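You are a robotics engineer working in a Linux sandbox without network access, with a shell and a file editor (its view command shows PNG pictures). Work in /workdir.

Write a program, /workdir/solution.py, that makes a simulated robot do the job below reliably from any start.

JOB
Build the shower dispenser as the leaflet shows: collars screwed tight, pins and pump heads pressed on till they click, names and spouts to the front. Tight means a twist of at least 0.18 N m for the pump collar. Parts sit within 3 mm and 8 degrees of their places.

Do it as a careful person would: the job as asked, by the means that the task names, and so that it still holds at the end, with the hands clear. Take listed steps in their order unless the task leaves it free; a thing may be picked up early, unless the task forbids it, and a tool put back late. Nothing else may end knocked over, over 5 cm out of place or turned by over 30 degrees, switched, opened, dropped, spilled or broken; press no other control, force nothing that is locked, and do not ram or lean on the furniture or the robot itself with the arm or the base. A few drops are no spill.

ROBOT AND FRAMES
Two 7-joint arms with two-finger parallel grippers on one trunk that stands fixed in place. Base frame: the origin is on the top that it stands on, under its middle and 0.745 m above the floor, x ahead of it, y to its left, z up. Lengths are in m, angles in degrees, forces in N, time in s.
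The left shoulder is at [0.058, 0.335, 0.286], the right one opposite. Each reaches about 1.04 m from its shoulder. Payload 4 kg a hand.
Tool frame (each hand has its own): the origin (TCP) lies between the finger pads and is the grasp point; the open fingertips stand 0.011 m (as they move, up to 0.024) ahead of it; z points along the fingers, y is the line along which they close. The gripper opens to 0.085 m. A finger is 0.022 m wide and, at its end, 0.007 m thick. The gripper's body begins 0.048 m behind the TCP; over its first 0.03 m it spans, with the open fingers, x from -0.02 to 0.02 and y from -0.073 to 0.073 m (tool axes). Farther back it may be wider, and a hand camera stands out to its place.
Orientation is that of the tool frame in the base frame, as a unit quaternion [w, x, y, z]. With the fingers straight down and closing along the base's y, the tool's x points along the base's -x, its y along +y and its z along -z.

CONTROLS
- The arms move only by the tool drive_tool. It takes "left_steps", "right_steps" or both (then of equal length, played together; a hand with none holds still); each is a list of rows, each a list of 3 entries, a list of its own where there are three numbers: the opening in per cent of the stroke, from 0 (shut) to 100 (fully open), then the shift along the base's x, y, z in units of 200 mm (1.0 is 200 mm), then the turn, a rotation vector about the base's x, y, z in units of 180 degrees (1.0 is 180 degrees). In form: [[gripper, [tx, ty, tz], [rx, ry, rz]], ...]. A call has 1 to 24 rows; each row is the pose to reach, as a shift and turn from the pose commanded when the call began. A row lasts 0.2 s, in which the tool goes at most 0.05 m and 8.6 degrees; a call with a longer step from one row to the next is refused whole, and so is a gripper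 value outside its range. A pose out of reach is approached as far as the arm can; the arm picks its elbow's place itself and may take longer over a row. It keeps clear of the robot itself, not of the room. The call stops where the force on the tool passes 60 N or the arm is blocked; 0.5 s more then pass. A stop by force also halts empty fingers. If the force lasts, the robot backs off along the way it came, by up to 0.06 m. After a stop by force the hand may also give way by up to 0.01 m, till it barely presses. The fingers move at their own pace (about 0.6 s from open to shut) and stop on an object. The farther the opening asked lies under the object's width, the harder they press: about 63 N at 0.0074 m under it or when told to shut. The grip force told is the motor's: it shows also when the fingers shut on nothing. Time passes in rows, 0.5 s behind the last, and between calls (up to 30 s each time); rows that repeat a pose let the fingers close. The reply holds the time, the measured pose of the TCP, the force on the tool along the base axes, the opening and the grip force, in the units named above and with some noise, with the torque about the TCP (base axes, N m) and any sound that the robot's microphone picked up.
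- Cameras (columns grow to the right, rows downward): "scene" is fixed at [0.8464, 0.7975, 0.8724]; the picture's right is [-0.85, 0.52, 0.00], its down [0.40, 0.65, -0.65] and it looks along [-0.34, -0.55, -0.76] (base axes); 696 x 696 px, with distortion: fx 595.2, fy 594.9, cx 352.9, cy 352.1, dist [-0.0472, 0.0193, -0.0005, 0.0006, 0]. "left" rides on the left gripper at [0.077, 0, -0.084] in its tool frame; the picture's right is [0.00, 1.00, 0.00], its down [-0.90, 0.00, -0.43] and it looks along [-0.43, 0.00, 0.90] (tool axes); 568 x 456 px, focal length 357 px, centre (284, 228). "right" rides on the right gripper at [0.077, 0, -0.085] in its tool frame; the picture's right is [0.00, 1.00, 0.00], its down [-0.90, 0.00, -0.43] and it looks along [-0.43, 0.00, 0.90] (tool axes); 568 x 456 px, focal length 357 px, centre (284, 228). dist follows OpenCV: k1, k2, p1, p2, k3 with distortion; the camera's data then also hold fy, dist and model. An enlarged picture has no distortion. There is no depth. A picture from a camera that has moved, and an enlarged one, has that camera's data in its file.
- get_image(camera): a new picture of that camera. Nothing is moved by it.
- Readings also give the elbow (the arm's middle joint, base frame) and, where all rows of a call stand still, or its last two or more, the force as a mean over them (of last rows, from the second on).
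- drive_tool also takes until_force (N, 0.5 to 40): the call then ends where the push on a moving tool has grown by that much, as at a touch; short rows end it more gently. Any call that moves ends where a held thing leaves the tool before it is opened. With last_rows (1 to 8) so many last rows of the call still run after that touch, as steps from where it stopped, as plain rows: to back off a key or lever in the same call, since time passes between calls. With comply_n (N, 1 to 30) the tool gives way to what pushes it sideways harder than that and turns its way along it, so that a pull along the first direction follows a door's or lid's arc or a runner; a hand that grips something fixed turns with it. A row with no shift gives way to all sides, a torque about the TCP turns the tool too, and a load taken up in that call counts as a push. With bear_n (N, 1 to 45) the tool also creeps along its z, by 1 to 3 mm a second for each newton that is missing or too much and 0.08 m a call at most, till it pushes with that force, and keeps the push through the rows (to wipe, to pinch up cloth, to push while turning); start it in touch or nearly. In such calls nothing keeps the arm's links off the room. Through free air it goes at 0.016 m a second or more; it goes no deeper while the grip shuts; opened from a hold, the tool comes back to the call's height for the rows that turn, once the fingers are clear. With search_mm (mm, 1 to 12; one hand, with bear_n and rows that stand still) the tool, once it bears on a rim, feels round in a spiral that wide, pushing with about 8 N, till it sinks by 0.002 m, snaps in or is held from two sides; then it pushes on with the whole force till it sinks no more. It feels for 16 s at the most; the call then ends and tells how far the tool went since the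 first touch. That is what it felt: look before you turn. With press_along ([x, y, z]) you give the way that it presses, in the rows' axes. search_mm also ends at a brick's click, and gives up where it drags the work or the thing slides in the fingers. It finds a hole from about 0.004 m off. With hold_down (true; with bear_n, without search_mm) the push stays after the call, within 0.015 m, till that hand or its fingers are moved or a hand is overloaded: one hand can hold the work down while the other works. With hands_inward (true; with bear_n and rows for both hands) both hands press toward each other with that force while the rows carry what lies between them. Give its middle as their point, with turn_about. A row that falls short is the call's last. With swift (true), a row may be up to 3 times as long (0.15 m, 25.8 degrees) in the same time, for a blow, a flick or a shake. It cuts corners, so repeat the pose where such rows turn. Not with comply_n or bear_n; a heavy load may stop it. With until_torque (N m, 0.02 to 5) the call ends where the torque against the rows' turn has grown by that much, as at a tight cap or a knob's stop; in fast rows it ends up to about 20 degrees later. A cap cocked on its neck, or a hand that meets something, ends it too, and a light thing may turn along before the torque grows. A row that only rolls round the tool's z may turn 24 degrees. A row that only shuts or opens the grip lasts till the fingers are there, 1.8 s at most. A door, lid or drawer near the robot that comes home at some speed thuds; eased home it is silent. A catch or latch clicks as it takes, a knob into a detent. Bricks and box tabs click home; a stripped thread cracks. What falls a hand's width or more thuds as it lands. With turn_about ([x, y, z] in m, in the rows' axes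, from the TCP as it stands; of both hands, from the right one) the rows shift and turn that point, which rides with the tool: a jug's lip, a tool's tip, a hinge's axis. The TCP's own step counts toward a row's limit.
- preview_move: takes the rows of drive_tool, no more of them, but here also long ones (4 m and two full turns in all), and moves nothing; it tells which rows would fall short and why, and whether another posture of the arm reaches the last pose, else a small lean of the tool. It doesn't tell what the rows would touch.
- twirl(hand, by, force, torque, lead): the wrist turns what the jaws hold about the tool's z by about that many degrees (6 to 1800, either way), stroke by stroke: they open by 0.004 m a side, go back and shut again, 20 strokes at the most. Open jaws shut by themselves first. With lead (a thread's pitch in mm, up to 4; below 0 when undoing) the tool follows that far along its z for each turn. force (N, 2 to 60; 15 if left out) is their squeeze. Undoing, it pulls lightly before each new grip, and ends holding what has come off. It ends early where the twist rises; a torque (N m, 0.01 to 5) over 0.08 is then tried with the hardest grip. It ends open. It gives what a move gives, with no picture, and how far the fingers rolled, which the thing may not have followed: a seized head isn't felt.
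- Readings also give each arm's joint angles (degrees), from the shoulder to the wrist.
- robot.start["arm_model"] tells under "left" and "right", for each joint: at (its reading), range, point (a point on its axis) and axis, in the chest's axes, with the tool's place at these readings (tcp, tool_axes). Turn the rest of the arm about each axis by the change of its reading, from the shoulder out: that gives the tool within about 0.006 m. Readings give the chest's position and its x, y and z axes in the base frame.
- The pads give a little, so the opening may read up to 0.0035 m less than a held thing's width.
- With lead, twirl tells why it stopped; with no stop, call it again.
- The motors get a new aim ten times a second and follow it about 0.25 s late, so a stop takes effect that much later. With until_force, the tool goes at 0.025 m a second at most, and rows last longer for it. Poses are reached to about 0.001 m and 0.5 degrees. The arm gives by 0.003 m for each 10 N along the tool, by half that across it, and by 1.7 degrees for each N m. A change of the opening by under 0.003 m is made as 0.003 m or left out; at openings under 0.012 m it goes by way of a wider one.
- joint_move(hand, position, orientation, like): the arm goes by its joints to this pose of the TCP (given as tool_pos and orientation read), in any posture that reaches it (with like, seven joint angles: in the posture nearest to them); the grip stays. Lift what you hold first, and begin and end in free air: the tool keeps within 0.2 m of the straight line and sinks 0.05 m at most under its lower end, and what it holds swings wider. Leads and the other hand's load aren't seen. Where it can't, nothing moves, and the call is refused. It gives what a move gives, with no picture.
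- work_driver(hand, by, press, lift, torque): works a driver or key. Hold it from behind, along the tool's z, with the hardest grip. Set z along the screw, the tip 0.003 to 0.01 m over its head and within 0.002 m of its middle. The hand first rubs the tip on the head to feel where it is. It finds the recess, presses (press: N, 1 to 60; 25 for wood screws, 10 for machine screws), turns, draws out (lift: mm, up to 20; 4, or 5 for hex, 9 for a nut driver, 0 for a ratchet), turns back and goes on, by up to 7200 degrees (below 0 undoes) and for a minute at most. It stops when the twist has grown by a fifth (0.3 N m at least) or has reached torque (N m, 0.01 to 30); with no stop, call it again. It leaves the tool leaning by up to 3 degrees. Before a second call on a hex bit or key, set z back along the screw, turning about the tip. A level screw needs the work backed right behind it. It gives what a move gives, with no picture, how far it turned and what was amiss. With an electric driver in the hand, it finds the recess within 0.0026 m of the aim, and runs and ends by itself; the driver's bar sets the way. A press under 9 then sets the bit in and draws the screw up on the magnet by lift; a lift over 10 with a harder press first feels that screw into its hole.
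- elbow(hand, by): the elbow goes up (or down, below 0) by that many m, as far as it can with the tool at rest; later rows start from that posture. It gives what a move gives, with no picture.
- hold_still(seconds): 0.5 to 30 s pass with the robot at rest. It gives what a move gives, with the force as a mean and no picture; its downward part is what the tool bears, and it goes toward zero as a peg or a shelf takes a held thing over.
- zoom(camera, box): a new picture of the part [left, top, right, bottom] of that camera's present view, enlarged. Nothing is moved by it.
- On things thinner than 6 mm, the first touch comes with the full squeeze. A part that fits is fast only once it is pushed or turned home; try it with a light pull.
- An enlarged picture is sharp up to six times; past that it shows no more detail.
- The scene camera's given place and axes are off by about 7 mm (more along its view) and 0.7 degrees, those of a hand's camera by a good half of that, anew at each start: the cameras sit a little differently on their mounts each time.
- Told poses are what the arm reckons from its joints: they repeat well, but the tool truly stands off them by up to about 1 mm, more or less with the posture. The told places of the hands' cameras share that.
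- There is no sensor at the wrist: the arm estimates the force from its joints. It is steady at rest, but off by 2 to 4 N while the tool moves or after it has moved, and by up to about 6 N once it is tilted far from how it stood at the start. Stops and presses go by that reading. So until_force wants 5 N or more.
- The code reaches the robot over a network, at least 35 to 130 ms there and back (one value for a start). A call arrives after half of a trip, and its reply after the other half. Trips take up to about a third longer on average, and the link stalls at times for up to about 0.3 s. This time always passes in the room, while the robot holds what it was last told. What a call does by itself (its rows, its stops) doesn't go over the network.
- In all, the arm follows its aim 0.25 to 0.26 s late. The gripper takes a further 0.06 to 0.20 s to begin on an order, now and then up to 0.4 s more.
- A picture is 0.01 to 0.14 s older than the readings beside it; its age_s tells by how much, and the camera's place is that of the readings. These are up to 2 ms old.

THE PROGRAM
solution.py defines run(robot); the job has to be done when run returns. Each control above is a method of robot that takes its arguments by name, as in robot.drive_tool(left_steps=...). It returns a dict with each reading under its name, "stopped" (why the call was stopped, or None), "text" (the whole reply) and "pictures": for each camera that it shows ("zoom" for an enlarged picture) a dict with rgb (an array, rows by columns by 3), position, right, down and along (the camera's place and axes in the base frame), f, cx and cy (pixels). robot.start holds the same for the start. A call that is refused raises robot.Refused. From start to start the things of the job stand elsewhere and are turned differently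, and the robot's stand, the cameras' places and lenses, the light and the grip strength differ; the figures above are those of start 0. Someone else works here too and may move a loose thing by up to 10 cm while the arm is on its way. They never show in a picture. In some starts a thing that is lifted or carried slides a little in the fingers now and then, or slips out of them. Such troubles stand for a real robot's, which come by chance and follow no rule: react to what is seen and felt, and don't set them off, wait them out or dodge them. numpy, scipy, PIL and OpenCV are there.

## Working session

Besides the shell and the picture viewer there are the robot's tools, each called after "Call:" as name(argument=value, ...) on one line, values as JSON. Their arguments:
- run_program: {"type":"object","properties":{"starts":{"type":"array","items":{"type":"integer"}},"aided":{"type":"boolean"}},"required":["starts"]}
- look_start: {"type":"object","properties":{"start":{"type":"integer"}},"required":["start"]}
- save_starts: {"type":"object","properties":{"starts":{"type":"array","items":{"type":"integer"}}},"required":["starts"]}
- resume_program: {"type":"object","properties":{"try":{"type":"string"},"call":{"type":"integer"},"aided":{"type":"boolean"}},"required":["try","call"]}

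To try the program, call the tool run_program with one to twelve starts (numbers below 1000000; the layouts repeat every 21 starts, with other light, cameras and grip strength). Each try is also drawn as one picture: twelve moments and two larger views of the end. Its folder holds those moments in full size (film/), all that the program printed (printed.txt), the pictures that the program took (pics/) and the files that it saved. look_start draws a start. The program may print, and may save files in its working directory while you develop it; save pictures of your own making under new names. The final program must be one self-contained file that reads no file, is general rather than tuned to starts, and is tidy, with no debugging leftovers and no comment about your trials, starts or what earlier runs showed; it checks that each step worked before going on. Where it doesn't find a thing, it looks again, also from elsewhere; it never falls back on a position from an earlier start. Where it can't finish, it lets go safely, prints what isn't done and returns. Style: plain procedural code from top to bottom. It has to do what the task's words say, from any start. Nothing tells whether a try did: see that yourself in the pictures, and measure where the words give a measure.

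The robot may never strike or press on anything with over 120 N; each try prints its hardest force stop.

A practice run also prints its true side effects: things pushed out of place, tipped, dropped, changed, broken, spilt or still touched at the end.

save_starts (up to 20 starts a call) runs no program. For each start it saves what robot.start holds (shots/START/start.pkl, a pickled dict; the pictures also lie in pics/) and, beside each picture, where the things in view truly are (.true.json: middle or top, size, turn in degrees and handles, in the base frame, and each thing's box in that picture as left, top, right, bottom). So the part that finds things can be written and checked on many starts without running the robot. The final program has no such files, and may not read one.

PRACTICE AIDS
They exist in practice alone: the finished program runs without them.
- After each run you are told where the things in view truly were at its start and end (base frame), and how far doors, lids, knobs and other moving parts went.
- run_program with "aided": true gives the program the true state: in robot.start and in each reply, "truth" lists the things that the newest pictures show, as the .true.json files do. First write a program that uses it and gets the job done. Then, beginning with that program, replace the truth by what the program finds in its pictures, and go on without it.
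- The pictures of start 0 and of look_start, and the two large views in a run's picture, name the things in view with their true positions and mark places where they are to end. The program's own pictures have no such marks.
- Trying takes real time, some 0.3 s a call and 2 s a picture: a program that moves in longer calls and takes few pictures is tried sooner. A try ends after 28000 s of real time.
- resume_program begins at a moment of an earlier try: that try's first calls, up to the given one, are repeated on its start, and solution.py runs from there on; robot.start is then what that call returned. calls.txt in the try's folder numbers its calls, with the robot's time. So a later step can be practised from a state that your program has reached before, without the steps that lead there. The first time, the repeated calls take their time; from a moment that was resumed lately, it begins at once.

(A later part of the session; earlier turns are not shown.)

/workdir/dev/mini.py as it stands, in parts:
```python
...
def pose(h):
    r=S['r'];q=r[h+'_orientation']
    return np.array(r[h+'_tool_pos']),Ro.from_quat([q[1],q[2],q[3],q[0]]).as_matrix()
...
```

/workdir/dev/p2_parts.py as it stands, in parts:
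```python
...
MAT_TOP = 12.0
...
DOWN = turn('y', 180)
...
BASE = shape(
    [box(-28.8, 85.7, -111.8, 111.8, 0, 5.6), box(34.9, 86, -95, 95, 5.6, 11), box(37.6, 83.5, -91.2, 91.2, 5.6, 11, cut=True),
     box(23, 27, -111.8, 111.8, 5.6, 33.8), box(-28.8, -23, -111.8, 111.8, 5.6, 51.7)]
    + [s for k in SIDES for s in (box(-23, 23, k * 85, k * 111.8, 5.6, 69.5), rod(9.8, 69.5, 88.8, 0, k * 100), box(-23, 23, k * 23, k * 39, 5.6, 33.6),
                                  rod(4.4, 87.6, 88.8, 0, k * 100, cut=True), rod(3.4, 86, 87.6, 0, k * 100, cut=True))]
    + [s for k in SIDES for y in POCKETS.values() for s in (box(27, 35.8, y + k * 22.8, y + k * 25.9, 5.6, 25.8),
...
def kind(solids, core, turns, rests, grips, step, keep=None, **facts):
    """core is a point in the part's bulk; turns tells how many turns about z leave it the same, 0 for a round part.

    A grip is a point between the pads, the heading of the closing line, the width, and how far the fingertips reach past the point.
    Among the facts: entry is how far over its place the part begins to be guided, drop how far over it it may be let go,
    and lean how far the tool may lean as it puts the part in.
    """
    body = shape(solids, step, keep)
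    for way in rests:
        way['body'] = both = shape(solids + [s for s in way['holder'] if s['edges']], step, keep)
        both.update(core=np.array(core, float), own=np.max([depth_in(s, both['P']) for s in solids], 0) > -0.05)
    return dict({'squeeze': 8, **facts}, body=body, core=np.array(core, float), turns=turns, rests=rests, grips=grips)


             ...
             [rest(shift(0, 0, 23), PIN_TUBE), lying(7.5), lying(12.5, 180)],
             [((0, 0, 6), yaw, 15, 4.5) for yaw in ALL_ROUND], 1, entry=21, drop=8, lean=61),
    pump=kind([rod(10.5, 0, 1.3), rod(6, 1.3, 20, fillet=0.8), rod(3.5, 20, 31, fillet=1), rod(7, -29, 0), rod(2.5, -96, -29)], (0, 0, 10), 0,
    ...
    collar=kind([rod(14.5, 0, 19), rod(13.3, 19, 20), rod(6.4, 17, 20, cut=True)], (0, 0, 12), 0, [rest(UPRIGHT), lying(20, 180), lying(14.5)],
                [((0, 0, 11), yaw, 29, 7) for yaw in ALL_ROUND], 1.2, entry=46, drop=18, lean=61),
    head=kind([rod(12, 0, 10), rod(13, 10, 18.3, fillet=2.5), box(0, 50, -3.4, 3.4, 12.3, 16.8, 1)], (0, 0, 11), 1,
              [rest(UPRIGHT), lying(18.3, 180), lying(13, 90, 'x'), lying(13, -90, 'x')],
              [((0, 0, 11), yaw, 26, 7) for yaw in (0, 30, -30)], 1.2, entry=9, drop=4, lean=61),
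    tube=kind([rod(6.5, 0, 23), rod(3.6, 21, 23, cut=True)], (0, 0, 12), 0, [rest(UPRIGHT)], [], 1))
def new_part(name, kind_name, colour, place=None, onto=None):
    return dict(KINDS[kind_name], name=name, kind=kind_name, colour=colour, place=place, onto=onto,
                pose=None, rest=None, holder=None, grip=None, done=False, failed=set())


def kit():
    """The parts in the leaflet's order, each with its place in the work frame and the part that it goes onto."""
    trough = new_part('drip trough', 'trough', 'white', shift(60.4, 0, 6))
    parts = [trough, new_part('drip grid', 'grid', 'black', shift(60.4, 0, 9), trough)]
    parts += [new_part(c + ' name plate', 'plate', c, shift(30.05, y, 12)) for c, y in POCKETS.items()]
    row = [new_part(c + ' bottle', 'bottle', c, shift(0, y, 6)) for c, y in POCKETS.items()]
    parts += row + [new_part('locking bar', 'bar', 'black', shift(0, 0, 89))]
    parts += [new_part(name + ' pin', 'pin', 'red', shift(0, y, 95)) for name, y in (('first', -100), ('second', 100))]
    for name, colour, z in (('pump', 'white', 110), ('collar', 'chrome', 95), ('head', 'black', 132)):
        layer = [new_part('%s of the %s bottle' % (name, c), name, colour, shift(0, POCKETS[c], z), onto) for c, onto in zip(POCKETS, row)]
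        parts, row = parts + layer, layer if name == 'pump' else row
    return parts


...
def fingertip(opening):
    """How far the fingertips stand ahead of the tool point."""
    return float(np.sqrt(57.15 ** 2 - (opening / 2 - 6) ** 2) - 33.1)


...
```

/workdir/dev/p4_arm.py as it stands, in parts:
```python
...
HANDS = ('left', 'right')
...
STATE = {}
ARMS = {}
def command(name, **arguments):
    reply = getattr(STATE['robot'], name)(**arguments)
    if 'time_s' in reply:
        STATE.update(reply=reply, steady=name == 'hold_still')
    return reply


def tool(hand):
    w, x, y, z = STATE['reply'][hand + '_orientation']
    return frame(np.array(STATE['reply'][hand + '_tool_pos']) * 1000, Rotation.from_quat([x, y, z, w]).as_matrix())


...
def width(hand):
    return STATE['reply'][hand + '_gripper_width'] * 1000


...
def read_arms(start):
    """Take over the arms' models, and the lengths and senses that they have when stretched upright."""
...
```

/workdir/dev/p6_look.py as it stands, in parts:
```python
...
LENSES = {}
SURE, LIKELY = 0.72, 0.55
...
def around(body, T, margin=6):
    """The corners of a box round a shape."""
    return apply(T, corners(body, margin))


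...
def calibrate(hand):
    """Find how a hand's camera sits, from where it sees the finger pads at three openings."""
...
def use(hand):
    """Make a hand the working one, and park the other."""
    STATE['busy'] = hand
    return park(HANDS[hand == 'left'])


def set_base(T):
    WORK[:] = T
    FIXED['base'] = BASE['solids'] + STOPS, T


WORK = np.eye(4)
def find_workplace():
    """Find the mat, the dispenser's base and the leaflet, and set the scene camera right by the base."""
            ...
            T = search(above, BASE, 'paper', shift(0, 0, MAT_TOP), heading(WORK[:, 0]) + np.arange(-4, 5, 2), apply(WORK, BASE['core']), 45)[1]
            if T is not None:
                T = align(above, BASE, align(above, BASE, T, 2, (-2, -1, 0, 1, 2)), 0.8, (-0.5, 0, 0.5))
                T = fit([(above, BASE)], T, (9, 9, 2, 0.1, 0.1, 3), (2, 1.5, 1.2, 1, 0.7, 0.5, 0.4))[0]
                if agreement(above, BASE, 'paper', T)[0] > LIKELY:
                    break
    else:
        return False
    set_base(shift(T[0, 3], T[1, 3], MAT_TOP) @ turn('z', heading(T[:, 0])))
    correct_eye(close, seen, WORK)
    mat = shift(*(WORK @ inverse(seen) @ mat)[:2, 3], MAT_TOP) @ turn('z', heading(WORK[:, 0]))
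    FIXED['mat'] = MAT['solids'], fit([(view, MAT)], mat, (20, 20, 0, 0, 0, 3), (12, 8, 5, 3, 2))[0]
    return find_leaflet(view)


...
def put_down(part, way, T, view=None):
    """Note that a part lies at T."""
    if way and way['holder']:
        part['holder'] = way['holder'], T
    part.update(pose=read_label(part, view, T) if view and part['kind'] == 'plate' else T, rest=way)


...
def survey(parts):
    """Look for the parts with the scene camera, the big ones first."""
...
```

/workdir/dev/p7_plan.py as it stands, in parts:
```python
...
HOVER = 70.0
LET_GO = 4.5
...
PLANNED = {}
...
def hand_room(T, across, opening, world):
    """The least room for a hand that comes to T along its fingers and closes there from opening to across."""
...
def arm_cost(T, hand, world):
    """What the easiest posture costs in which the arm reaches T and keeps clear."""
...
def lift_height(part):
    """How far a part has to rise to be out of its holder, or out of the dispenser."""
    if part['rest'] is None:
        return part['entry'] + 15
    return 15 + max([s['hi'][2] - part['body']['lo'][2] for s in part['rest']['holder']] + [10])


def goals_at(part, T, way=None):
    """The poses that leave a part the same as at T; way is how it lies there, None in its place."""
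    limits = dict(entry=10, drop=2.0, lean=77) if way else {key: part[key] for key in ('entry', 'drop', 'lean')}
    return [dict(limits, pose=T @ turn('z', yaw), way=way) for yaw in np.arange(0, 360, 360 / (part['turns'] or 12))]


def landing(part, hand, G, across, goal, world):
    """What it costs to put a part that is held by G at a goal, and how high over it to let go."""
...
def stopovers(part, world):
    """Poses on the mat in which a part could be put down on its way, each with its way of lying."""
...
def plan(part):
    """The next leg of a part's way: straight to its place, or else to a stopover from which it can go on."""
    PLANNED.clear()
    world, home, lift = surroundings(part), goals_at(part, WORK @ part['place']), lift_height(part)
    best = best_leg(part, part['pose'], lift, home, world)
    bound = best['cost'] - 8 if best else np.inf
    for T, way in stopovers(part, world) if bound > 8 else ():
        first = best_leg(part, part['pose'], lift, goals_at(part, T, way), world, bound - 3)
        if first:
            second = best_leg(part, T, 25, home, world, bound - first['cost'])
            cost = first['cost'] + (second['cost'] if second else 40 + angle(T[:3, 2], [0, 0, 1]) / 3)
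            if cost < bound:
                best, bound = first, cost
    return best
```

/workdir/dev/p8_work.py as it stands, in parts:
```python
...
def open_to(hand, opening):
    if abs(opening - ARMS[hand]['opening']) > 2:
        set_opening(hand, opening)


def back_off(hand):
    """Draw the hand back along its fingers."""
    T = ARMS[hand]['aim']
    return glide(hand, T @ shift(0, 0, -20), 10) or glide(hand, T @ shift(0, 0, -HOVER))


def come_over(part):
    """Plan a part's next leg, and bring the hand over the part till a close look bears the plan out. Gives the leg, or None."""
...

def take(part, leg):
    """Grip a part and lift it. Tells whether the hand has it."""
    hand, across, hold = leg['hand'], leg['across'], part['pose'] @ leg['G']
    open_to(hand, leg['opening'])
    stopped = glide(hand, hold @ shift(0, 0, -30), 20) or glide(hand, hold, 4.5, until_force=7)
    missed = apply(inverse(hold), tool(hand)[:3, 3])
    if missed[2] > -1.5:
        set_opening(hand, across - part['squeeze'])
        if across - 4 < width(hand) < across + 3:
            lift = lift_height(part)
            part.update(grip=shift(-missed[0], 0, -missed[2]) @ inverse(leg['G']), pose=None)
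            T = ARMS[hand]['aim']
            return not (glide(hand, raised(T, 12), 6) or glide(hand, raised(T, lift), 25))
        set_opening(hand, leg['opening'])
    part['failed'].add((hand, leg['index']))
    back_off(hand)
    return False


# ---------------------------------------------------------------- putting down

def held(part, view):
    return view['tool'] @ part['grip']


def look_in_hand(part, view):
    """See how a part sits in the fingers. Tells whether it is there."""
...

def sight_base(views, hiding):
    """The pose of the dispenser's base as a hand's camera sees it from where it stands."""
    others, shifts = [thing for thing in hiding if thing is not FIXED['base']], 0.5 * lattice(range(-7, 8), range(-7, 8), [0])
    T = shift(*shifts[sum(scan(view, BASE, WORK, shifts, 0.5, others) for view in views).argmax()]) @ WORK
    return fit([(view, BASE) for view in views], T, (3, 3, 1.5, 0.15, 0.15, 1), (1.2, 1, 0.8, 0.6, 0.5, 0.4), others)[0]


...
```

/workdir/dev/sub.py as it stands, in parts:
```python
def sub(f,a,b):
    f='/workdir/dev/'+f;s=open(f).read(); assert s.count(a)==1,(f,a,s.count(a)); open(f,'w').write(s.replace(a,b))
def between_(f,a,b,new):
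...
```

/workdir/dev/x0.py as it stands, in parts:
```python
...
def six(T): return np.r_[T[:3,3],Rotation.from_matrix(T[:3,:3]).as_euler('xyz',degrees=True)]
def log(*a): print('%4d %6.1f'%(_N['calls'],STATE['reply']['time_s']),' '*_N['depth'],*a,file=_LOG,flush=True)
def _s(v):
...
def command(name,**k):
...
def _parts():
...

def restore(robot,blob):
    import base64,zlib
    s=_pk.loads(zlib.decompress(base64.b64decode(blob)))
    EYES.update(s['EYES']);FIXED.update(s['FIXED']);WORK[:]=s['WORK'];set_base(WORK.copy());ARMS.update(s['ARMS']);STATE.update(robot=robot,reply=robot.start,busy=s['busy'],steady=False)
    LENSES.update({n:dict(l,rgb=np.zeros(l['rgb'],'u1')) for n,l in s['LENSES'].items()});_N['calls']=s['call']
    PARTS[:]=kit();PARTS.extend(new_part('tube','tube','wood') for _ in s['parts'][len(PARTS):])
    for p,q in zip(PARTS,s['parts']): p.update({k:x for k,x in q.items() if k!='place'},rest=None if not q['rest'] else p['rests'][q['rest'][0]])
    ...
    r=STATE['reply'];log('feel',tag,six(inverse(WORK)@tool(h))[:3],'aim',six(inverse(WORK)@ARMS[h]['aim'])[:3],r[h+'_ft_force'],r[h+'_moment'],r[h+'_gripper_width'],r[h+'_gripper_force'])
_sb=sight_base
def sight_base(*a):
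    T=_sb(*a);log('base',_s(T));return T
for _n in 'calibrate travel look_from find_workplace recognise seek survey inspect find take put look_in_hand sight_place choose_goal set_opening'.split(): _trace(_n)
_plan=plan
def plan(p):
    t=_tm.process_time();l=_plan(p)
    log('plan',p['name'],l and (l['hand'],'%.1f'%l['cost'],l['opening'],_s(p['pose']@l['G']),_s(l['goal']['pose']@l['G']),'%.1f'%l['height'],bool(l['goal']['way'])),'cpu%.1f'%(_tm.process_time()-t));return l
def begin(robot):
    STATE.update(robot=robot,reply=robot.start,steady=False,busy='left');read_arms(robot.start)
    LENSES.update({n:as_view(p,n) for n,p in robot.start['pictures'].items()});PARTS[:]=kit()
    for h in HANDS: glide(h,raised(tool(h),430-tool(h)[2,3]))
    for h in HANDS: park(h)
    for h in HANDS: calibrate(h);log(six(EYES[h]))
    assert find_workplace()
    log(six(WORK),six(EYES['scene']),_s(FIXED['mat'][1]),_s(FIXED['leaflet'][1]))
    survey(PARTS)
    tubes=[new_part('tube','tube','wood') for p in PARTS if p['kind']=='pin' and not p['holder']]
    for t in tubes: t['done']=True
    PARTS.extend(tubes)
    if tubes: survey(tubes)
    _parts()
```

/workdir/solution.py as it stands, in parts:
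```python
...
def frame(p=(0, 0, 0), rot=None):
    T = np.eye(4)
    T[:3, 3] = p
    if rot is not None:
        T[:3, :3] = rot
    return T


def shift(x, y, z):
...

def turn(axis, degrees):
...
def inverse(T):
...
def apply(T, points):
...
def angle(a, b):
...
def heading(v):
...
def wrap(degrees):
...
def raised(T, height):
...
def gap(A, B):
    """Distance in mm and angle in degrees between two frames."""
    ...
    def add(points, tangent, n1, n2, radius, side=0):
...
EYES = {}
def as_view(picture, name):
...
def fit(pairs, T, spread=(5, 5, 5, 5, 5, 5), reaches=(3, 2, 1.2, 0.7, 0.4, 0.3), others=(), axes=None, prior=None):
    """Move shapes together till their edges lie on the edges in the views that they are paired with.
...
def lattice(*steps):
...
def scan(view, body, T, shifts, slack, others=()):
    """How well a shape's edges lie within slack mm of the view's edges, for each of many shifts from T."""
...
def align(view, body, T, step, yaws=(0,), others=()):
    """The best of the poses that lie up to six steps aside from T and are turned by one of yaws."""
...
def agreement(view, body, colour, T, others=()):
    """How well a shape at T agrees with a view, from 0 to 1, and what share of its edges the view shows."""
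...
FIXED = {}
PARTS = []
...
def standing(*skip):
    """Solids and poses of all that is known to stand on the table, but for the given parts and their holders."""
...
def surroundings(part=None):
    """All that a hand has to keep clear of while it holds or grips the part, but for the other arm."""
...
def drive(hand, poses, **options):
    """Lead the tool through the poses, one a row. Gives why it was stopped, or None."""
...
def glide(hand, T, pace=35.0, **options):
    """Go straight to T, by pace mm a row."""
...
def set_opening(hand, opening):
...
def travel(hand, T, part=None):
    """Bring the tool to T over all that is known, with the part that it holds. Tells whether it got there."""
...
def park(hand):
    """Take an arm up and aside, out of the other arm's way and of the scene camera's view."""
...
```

View /workdir/m.png

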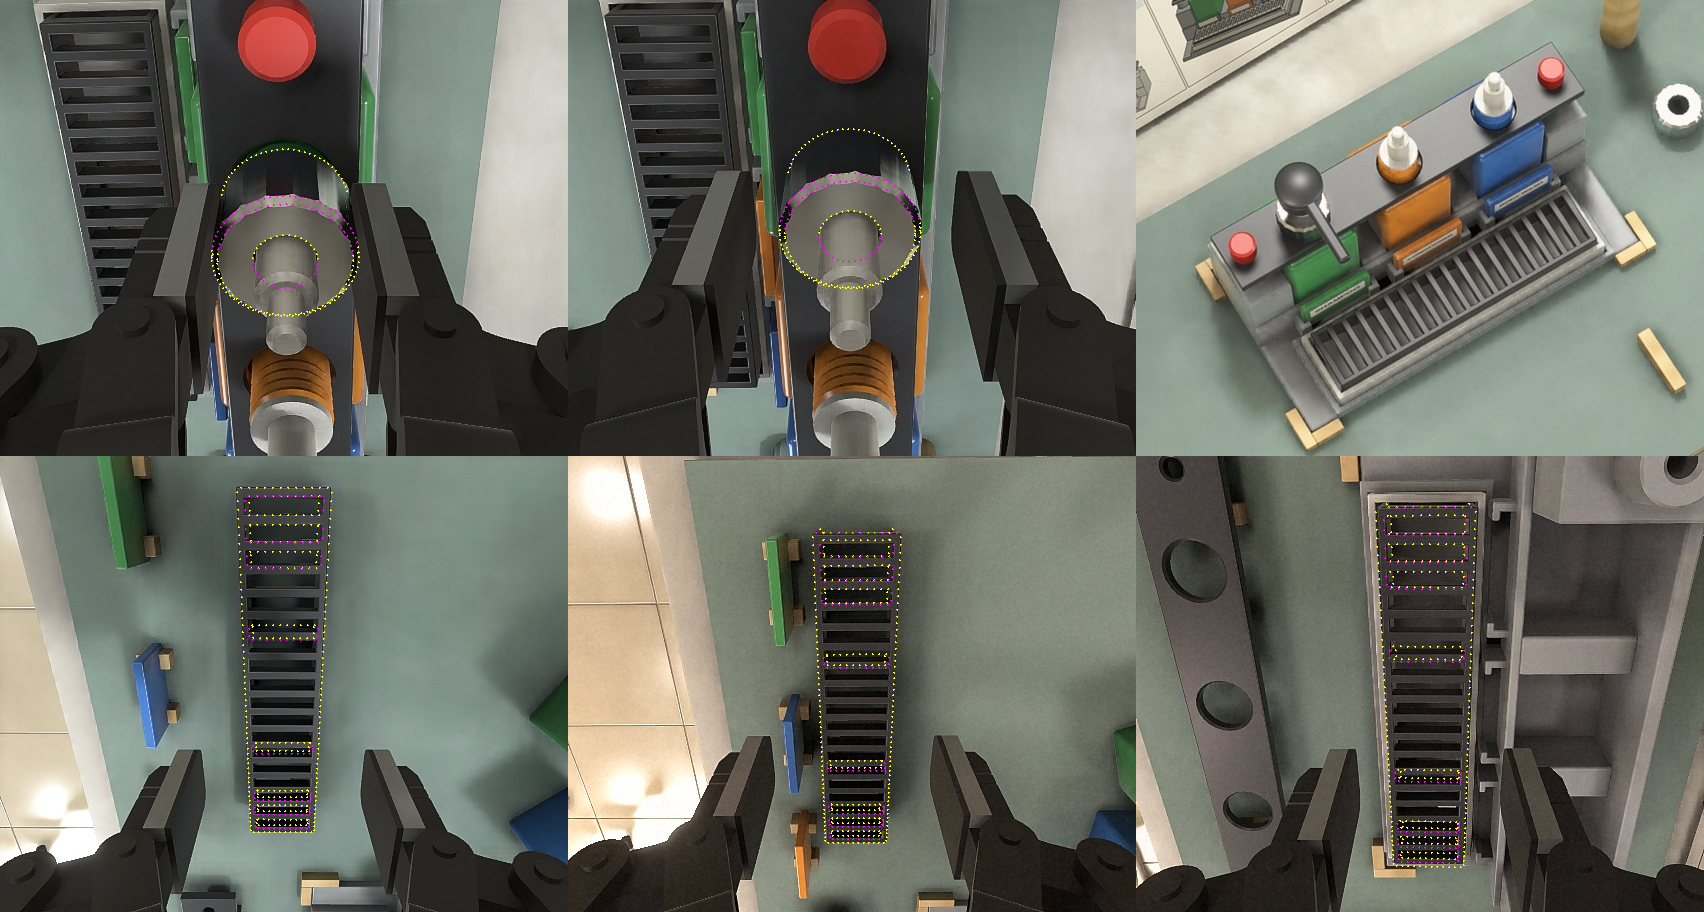

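```bash
cd /workdir; cat > dev/b.py <<'E'
exec(open('/workdir/dev/sub.py').read())
sub('p2_parts.py',"('pump', 'white', 110)","('pump', 'white', 111.3)")
sub('p2_parts.py',"""    Among the facts: entry is how far over its place the part begins to be guided, drop how far over it it may be let go,
    and lean how far the tool may lean as it puts the part in.""","""    Among the facts: entry is how far over its place the part begins to be guided, drop how far over it it may be let go,
    and lean how far the tool may lean as it puts the part in; a part that clicks or is screwed stops at rests_at till then.""")
sub('p2_parts.py',"{'squeeze': 8, **facts}","{'squeeze': 8, 'rests_at': 0, 'clicks': False, **facts}")
sub('p2_parts.py',"1, entry=21, drop=8, lean=61)","1, entry=21, drop=10, lean=61, rests_at=7, clicks=True)")
sub('p2_parts.py',"entry=46, drop=18, lean=61)","entry=46, drop=10, lean=61, rests_at=7)")
sub('p2_parts.py',"entry=9, drop=4, lean=61)","entry=11, drop=8, lean=61, rests_at=7, clicks=True)")
between_('p8_work.py',"def take(part, leg):","# ---------------------------------------------------------------- putting down",'''def holding(part, leg):
    return max(leg['across'] - part['squeeze'], 0) + 1 < width(leg['hand']) < leg['across'] + 3.5


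def take(part, leg):
    """Grip a part and lift it. Tells whether the hand got hold of it."""
    hand, hold = leg['hand'], part['pose'] @ leg['G']
    open_to(hand, leg['opening'])
    glide(hand, hold @ shift(0, 0, -30), 20, until_force=10) or glide(hand, hold, 4.5, until_force=7)
    missed = apply(inverse(hold), tool(hand)[:3, 3])
    if missed[2] > -1.5:
        set_opening(hand, leg['across'] - part['squeeze'])
        if holding(part, leg):
            leg['origin'] = goals_at(part, part['pose'], part['rest'] or part['rests'][0])
            T, lift = ARMS[hand]['aim'], lift_height(part)
            part.update(grip=shift(-missed[0], 0, -missed[2]) @ inverse(leg['G']), pose=None)
            glide(hand, raised(T, 12), 6) or glide(hand, raised(T, lift), 25)
            return True
        set_opening(hand, leg['opening'])
    part['failed'].add((hand, leg['index']))
    back_off(hand)
    return False


''')
between_('p8_work.py',"def sight_base(views, hiding):",None,'''def sight_base(views, in_hand=()):
    """Note the pose of the dispenser, with all that sits in it, as a hand's camera sees it from where it stands."""
    others = [thing for thing in standing() if thing is not FIXED['base']] + list(in_hand)
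    level, shifts = levelled(WORK), 0.5 * lattice(range(-7, 8), range(-7, 8), [0])
    scores = np.mean([scan(view, BASE, level, shifts, 0.5, others) for view in views], 0) - 0.01 * np.linalg.norm(shifts, axis=1)
    T = fit([(view, BASE) for view in views], shift(*shifts[scores.argmax()]) @ level, (3, 3, 1.5, 0.15, 0.15, 1), (1.2, 1, 0.8, 0.6, 0.5, 0.4), others)[0]
    for part in PARTS:
        if part['pose'] is not None and part['rest'] is None:
            part['pose'] = T @ inverse(WORK) @ part['pose']
    set_base(T)


def sight_place(part, hand):
    """Look at a held part and at its place. Gives how the place is shifted by the part under it, or None if the held part is not seen."""
    below, mouth = part['onto'], raised(WORK @ part['place'], min(part['entry'], 30))
    wide = snap(hand, around(BASE, WORK))
    close = snap(hand, np.vstack([around(part['body'], tool(hand) @ part['grip']), around(part['body'], mouth)]))
    if not look_in_hand(part, close):
        return None
    in_hand = [(part['body']['solids'], held(part, close))]
    sight_base([wide, close], in_hand)
    if not below:
        return np.eye(4)
    others, top = standing(below) + in_hand, [0, 0, below['body']['hi'][2]]
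    T = align(close, below['body'], below['pose'], 0.3, others=others)
    below['pose'] = fit([(close, below['body'])], T, (2, 2, 0.1, 0.2, 0.2, 0.5), (1, 0.7, 0.5, 0.4, 0.3), others)[0]
    return shift(*(apply(below['pose'], top) - apply(WORK @ below['place'], top))[:2], 0)


def choose_goal(part, leg, keep=True):
    """Keep a leg's goal if the part can go there as it now sits in the fingers, or else choose a stopover. Tells whether there is one."""
    PLANNED.clear()
    world, G = surroundings(part), inverse(part['grip'])
    stops = (goal for T, way in stopovers(part, world) for goal in goals_at(part, T, way))
    for goals in ([leg['goal']] * keep, stops, leg['origin']):
        options = [(*landing(part, leg['hand'], G, leg['across'], goal, world), goal) for goal in goals if (goal['pose'] @ G)[2, 2] < -0.22]
        cost, height, goal = min(options, key=lambda o: o[0] + angle((o[2]['pose'] @ G)[:3, 2], [0, 0, -1]) / 20, default=(np.inf, 0, None))
        if cost < np.inf:
            leg.update(goal=goal, height=height)
            return True
    return False


def feel_round(hand):
    """Feel round for the way in, from where a held part bears on a rim."""
    drive(hand, [ARMS[hand]['aim']] * 2, bear_n=10, search_mm=3, press_along=[0, 0, -1])
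    ARMS[hand]['aim'] = tool(hand)


def push_home(hand, most):
    """Push straight down from a touch, harder and harder up to most newtons. Tells whether a click was heard."""
    start, clicks = tool(hand), STATE['clicks']
    for _ in range(16):
        lacking = most - STATE['reply'][hand + '_ft_force'][2]
        if lacking < 0 or STATE['clicks'] > clicks or tool(hand)[2, 3] < start[2, 3] - 18:
            break
        drift = (tool(hand) - start)[:2, 3]
        if glide(hand, shift(*-0.6 * drift, -np.clip(0.3 * lacking, 1.5, 4)) @ ARMS[hand]['aim']):
            break
    glide(hand, frame(np.r_[start[:2, 3], tool(hand)[2, 3]], start[:3, :3]))
    return STATE['clicks'] > clicks


def lower(part, leg, T, attempt):
    """Lower a held part till the tool is at T or the part stops. Tells whether it may be let go there."""
    hand, goal = leg['hand'], leg['goal']
    if glide(hand, raised(T, goal['entry'] + 6), 5, until_force=7) and tool(hand)[2, 3] > T[2, 3] + goal['entry'] + 8:
        return False
    glide(hand, raised(T, leg['height']), 4, until_force=7)
    if not goal['way'] and holding(part, leg):
        if tool(hand)[2, 3] - T[2, 3] > goal['drop'] + 1 + 5 * part['clicks'] * (not attempt):
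            feel_round(hand)
        if part['clicks'] and tool(hand)[2, 3] - T[2, 3] < part['entry'] - 4 * (part['kind'] == 'pin') + 1:
            part['fast'] = push_home(hand, 50 if T[2, 2] < -0.95 else 14)
    short = tool(hand)[2, 3] - T[2, 3]
    log('short', short)
    if short < leg['height'] - 1 and not part['clicks']:
        glide(hand, raised(ARMS[hand]['aim'], leg['height'] - short))
    return part['fast'] or holding(part, leg) and short < goal['drop'] + 1


def put(part, leg):
    """Carry a held part to its leg's goal, or else to a stopover, and let it go there. Tells whether that was done."""
    hand, tries = leg['hand'], 0
    for _ in range(10):
        goal = leg['goal']
        arrived = holding(part, leg) and travel(hand, raised(goal['pose'] @ inverse(part['grip']), goal['entry'] + 30), part)
        if not holding(part, leg):
            return False
        if arrived and not goal['way']:
            error = sight_place(part, hand)
        else:
            error = np.eye(4) if look_in_hand(part, snap(hand, around(part['body'], tool(hand) @ part['grip'], 15))) else None
        if not choose_goal(part, leg, tries < 4 or bool(goal['way'])):
            return False
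        if arrived and error is not None and leg['goal'] is goal:
            T = error @ goal['pose'] @ inverse(part['grip'])
            if lower(part, leg, T, tries):
                set_opening(hand, leg['across'] + LET_GO)
                back_off(hand)
                part['grip'] = None
                put_down(part, goal['way'], error @ goal['pose'])
                return True
            glide(hand, raised(T, goal['entry'] + 30), 15)
        tries += 1
    return False


# ---------------------------------------------------------------- checking and fastening

def measure(part, hand):
    """Look at a part that was put into the dispenser and note its pose. Tells whether it was seen there."""
    wide, close = snap(hand, around(BASE, WORK)), snap(hand, around(part['body'], part['pose'], 15))
    sight_base([wide, close])
    others, body = standing(part), part['body']
    shifts = lattice(np.arange(-2, 2.1, 0.5), np.arange(-2, 2.1, 0.5), np.arange(-2 - offset(part)[2], min(part['entry'], 30) + 3 - offset(part)[2]))
    scores = scan(close, body, part['pose'], shifts, 0.5, others) - 0.01 * np.linalg.norm(shifts[:, :2], axis=1) - 0.002 * np.abs(shifts[:, 2])
    T = fit([(close, body)], shift(*shifts[scores.argmax()]) @ part['pose'], (1, 1, 2, 2, 2, 4), (1.5, 1.2, 1, 0.7, 0.5, 0.4, 0.3), others)[0]
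    score = agreement(close, body, part['colour'] if part['colour'] != 'black' else 'paper', T, others)[0]
    log('measured', _s(T), score)
    if score > LIKELY:
        part['pose'] = T
    return score > LIKELY


def offset(part):
    """How far a part is off its place, in the work frame."""
    return apply(inverse(WORK) @ part['pose'], part['core']) - apply(part['place'], part['core'])


def askew(part):
    """By how many degrees a part is turned or tilted from its place."""
    T = inverse(WORK) @ part['pose']
    turned = abs(wrap(heading(T[:, 0]) * part['turns'])) / max(part['turns'], 1)
    return max(turned, angle(T[:3, 2], [0, 0, 1]))


def come_upright(part, tips, opening):
    """Bring a hand with its fingers straight down over a part in the dispenser, and look at the part.

    Gives the hand and the pose that has the fingertips on the part's axis at the height tips over the mat, or None.
    """
    world, options = surroundings(part), []
    for hand, yaw in itertools.product(HANDS, range(0, 360, 30)):
        T = WORK @ shift(*part['place'][:2, 3], tips + fingertip(opening)) @ turn('z', yaw) @ DOWN
        if hand_room(T, opening - 2, opening, world) > 0.5:
            cost = max(arm_cost(raised(T, up), hand, world) for up in (0, HOVER))
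            options.append((cost + (hand != STATE['busy']) + gap(tool(hand), T)[1] / 200, hand, T))
    for cost, hand, T in sorted(options, key=lambda option: option[0])[:3]:
        open_to(hand, opening)
        if cost < np.inf and use(hand) and travel(hand, raised(T, HOVER)) and measure(part, hand):
            top = apply(part['pose'], [0, 0, part['body']['hi'][2]])
            return hand, frame(np.r_[top[:2], WORK[2, 3] + tips + fingertip(opening)], T[:3, :3])
    return None


def press(part):
    """Press a pin or a head home with the shut fingertips."""
    stance = come_upright(part, part['place'][2, 3] + part['body']['hi'][2], 0)
    if stance:
        hand, T = stance
        glide(hand, raised(T, offset(part)[2] + 8), 15)
        glide(hand, raised(T, -3), 4, until_force=7)
        part['fast'] = push_home(hand, 52) or tool(hand)[2, 3] < T[2, 3] + 1.5
        back_off(hand)


TWIST = 0.3
PITCH = 3.0


def tighten(part):
    """Screw a collar down till the twist has risen to TWIST; the fingertips keep above the pins' heads."""
    stance = come_upright(part, 108.5, 42)
    if stance:
        hand, T = stance
        high = offset(part)[2]
        for _ in range(6):
            glide(hand, raised(T, np.clip(high - 1, 0, 6)), 8, until_force=10)
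            stopped = command('twirl', hand=hand, by=360, force=20, torque=TWIST, lead=PITCH)['stopped']
            ARMS[hand].update(aim=tool(hand), opening=width(hand))
            high -= PITCH
            if stopped:
                part['fast'] = 'torque asked' in stopped
                break
        back_off(hand)
''')
sub('p2_parts.py',"grip=None, done=False","grip=None, fast=False, done=False")
sub('p4_arm.py',"""    if 'time_s' in reply:
""","""    STATE['clicks'] += 'snap' in str(reply.get('heard')) or 'click' in str(reply.get('heard'))
    if 'time_s' in reply:
""")
sub('p6_look.py',"""def set_base(T):""","""def levelled(T):
    return shift(T[0, 3], T[1, 3], MAT_TOP) @ turn('z', heading(T[:, 0]))


def set_base(T):""")
sub('p6_look.py',"set_base(shift(T[0, 3], T[1, 3], MAT_TOP) @ turn('z', heading(T[:, 0])))","set_base(levelled(T))")
sub('p7_plan.py',"world, home, lift = surroundings(part), goals_at(part, WORK @ part['place'])","world, home, lift = surroundings(part), goals_at(part, WORK @ part['place'])")
E
python dev/b.py
cat > dev/p9_run.py <<'E'
# ---------------------------------------------------------------- the job

def seated(part):
    """Whether a part sits in its place, or as far in as it goes before it is pressed or screwed home."""
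    aside, high = np.linalg.norm(offset(part)[:2]), offset(part)[2]
    return aside < 2.7 and askew(part) < 6 and high < 2.7 + (part['rests_at'] + 6) * bool(part['rests_at']) * (not part['fast'])


def bring(part):
    """Take a part one leg of its way. Gives the hand if that has put it into the dispenser."""
    leg = come_over(part)
    if leg is None or not take(part, leg):
        return None
    if not put(part, leg):
        if holding(part, leg):
            raise RuntimeError('the hand cannot put the %s down' % part['name'])
        part['grip'] = None
        return None
    return None if leg['goal']['way'] else leg['hand']


def fit_part(part):
    """Bring a part to its place, fasten it and check it. Tells whether it is done."""
    for _ in range(10):
        hand = bring(part)
        if not hand:
            continue
        seen = measure(part, hand)
        for _ in range(3):
            if seen and seated(part) and part['rests_at'] and not part['fast']:
                (press if part['clicks'] else tighten)(part)
                seen = measure(part, STATE['busy'])
        if seen and seated(part) and (part['fast'] or not part['rests_at']):
            return True
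        if part['fast']:
            return False
    return False


def get_ready(robot):
    """Raise the arms, set the cameras right and find the dispenser and the parts. Tells whether that worked."""
    STATE.update(robot=robot, reply=robot.start, steady=False, busy='left', clicks=0)
    read_arms(robot.start)
    LENSES.update({name: as_view(picture, name) for name, picture in robot.start['pictures'].items()})
    PARTS[:] = kit()
    for hand in HANDS:
        glide(hand, raised(tool(hand), 430 - tool(hand)[2, 3]))
    for hand in HANDS:
        park(hand)
        calibrate(hand)
    if not find_workplace():
        return False
    survey(PARTS)
    tubes = [dict(new_part('empty tube', 'tube', 'wood'), done=True) for part in PARTS if part['kind'] == 'pin' and not part['holder']]
    PARTS.extend(tubes)
    survey(tubes)
    return True


def run(robot):
    try:
        if get_ready(robot):
            for part in PARTS:
                part['done'] = part['done'] or fit_part(part)
                if not part['done']:
                    break
    except (robot.Refused, RuntimeError) as trouble:
        print('Stopped:', trouble)
    for hand in HANDS:
        park(hand)
    missing = [part['name'] for part in PARTS if not part['done']]
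    print('Not done: ' + ', '.join(missing) if missing else 'The dispenser is built.')
E
python - <<'E'
x=open('/workdir/dev/x0.py').read()
i=x.index("_sb=sight_base");j=x.index("for _n in 'calibrate")
x=x[:i]+x[j:]
x=x[:x.index('def begin(robot)')]
x=x.replace("'calibrate travel look_from find_workplace recognise seek survey inspect find take put look_in_hand sight_place choose_goal set_opening'","'calibrate travel look_from find_workplace recognise seek survey inspect find take put look_in_hand choose_goal feel_round push_home press tighten come_upright get_ready'")
x=x.replace("steady=False)\n    LENSES","steady=False,clicks=0)\n    LENSES")
x+='''_sb=sight_base
def sight_base(*a):
    W=WORK.copy();_sb(*a);log('base',six(inverse(W)@WORK).round(1))
_fp=fit_part
def fit_part(p):
    if p is PARTS[0]: log(six(WORK),six(EYES['left']),six(EYES['right']));_parts()
    log('=====',p['name']);r=_fp(p);log('done' if r else 'FAILED',p['name'],_s(p['pose']));return r
_TR=dict(bottle='refill bottle',plate='name plate',pump='dosing pump',bar='locking bar',trough='drip trough',grid='drip grid',collar='pump collar',head='pump head')
_seen=set()
def _truth():
    for t in _N.get('truth') or []:
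        c=np.array(t['centre'])*1000;mine=[p for p in PARTS if _TR.get(p['kind'])==t['name']]
        d=[np.linalg.norm(apply(p['pose'] if p['pose'] is not None else tool(STATE['busy'])@p['grip'],(p['body']['lo']+p['body']['hi'])/2)-c) for p in mine if p['pose'] is not None or p['grip'] is not None]
        key=(t['name'],tuple((c/8).round()))
        if min(d,default=99)>8 and key not in _seen and _N.get('ready'): _seen.add(key);log('TRUTH unknown',t['name'],apply(inverse(WORK),c).round(),t['yaw'],t['tilt'],'off %.0f'%min(d,default=99))
_snap2=snap
def snap(*a):
    v=_snap2(*a);_truth();return v
_gr=get_ready
def get_ready(r):
    x=_gr(r);_N['ready']=1;return x
_run=run
def run(robot):
    try: _run(robot)
    except Exception: log(_tb.format_exc());raise
    finally: log('END cpu',_tm.process_time())
    snap('scene',around(BASE,WORK,30))
'''
open('/workdir/dev/x0.py','w').write(x)
open('/workdir/dev/build.py','w').write('''"""build.py [extra files]: parts p0..p9 plus the given files -> solution.py"""
import sys,glob
fs=sorted(glob.glob('/workdir/dev/p[0-9]*.py'))+sys.argv[1:]
open('/workdir/solution.py','w').write('\\n\\n\\n'.join(open(f).read().strip('\\n') for f in fs)+'\\n')
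''')
E
sed -i 's/p\[1-8\]\*/p[1-9]*/' dev/dv.py; echo "def log(*a): print(*a)
def _s(T): return W(T)" >> dev/dv.py
python dev/build.py dev/x0.py; (cd /tmp; python -c "exec(open('/workdir/solution.py').read())"); python -m pyflakes solution.py 2>/dev/null | head; python dev/tp.py 012_start1 | tail -14
```

```text
blue bottle    l c5.5 open 60.0 [ -35. -175.   78.] lean 0 x   1 -> [ 0. 62. 84.] lean 0 x -90 h0.0  1.0s
locking bar    l c3.2 open 52.0 [155.  -1.  32.] lean 0 x -90 -> [  0.   0. 111.] lean 0 x -90 h0.0  0.1s
first pin      l c2.4 open 31.0 [180. 195.  48.] lean 0 x  60 -> [   0. -100.  120.] lean 0 x  30 h0.0  0.3s
second pin     l c2.6 open 31.0 [175. 247.  27.] lean 0 x -63 -> [  50. -336.   27.] lean 0 x  60 h0.0 STOP 5.6s
second pin     l c11.4 open 31.0 [  56. -324.   24.] lean60 x-120 -> [  0. 116. 115.] lean30 x  90 h5.3  0.6s
pump of the gr l c2.4 open 28.0 [-35. 175. 126.] lean 0 x -30 -> [  0. -62. 139.] lean 0 x  30 h0.0  0.4s
pump of the or l c2.3 open 28.0 [-35. 257. 126.] lean 0 x -30 -> [  0.   0. 139.] lean 0 x  30 h0.0  0.3s
pump of the bl l c2.3 open 28.0 [-35. 339. 126.] lean 0 x   0 -> [  0.  62. 139.] lean 0 x  60 h0.0  0.3s
collar of the  l c3.0 open 45.0 [ 12. 254.  27.] lean 0 x -30 -> [  0. -62. 122.] lean 0 x  30 h0.0  0.3s
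collar of the  l c2.9 open 45.0 [ 30. 339.  27.] lean 0 x -30 -> [  0.   0. 122.] lean 0 x  60 h0.0  0.2s
collar of the  l c2.9 open 45.0 [ 30. 175.  27.] lean 0 x  30 -> [  0.  62. 122.] lean 0 x  60 h0.0  0.2s
head of the gr l c2.8 open 42.0 [ 90. 340.  28.] lean 0 x  -1 -> [  0. -62. 160.] lean 0 x  -0 h0.0  0.1s
head of the or l c2.8 open 42.0 [ 90. 175.  28.] lean 0 x  30 -> [  0.   0. 160.] lean 0 x  30 h0.0  0.1s
head of the bl l c2.7 open 42.0 [ 90. 257.  28.] lean 0 x  -1 -> [  0.  62. 160.] lean 0 x  -0 h0.0  0.1s
```

```bash
cd /workdir; ls; ls dev; wc -l dev/p*.py dev/x0.py solution.py
```

```text
dev
leaf.png
m.png
m1.png
ov.py
ov1.png
ov2.png
ov3.png
pics
rect.py
runs
shots
solution.py
start0
a.py
b.py
ba.py
base.pkl
base2.pkl
build.py
dv.py
eye21.pkl
m1.py
m10.py
m11.py
m12.py
m13.py
m14.py
m2.py
m3.py
m4.py
m5.py
m6.py
m7.py
m8.py
m9.py
mini.py
mkres.py
mont.py
ov.py
p0_head.py
p1_geom.py
p2_parts.py
p3_fit.py
p3b_search.py
p4_arm.py
p5_move.py
p6_look.py
p7_plan.py
p8_work.py
p9_run.py
sub.py
t1.py
tp.py
x0.py
x1.py
x2.py
xs.py
     7 dev/p0_head.py
   193 dev/p1_geom.py
   129 dev/p2_parts.py
   163 dev/p3_fit.py
   117 dev/p3b_search.py
   111 dev/p4_arm.py
   191 dev/p5_move.py
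   256 dev/p6_look.py
   161 dev/p7_plan.py
   302 dev/p8_work.py
    72 dev/p9_run.py
    88 dev/x0.py
  1809 solution.py
  3599 total
```

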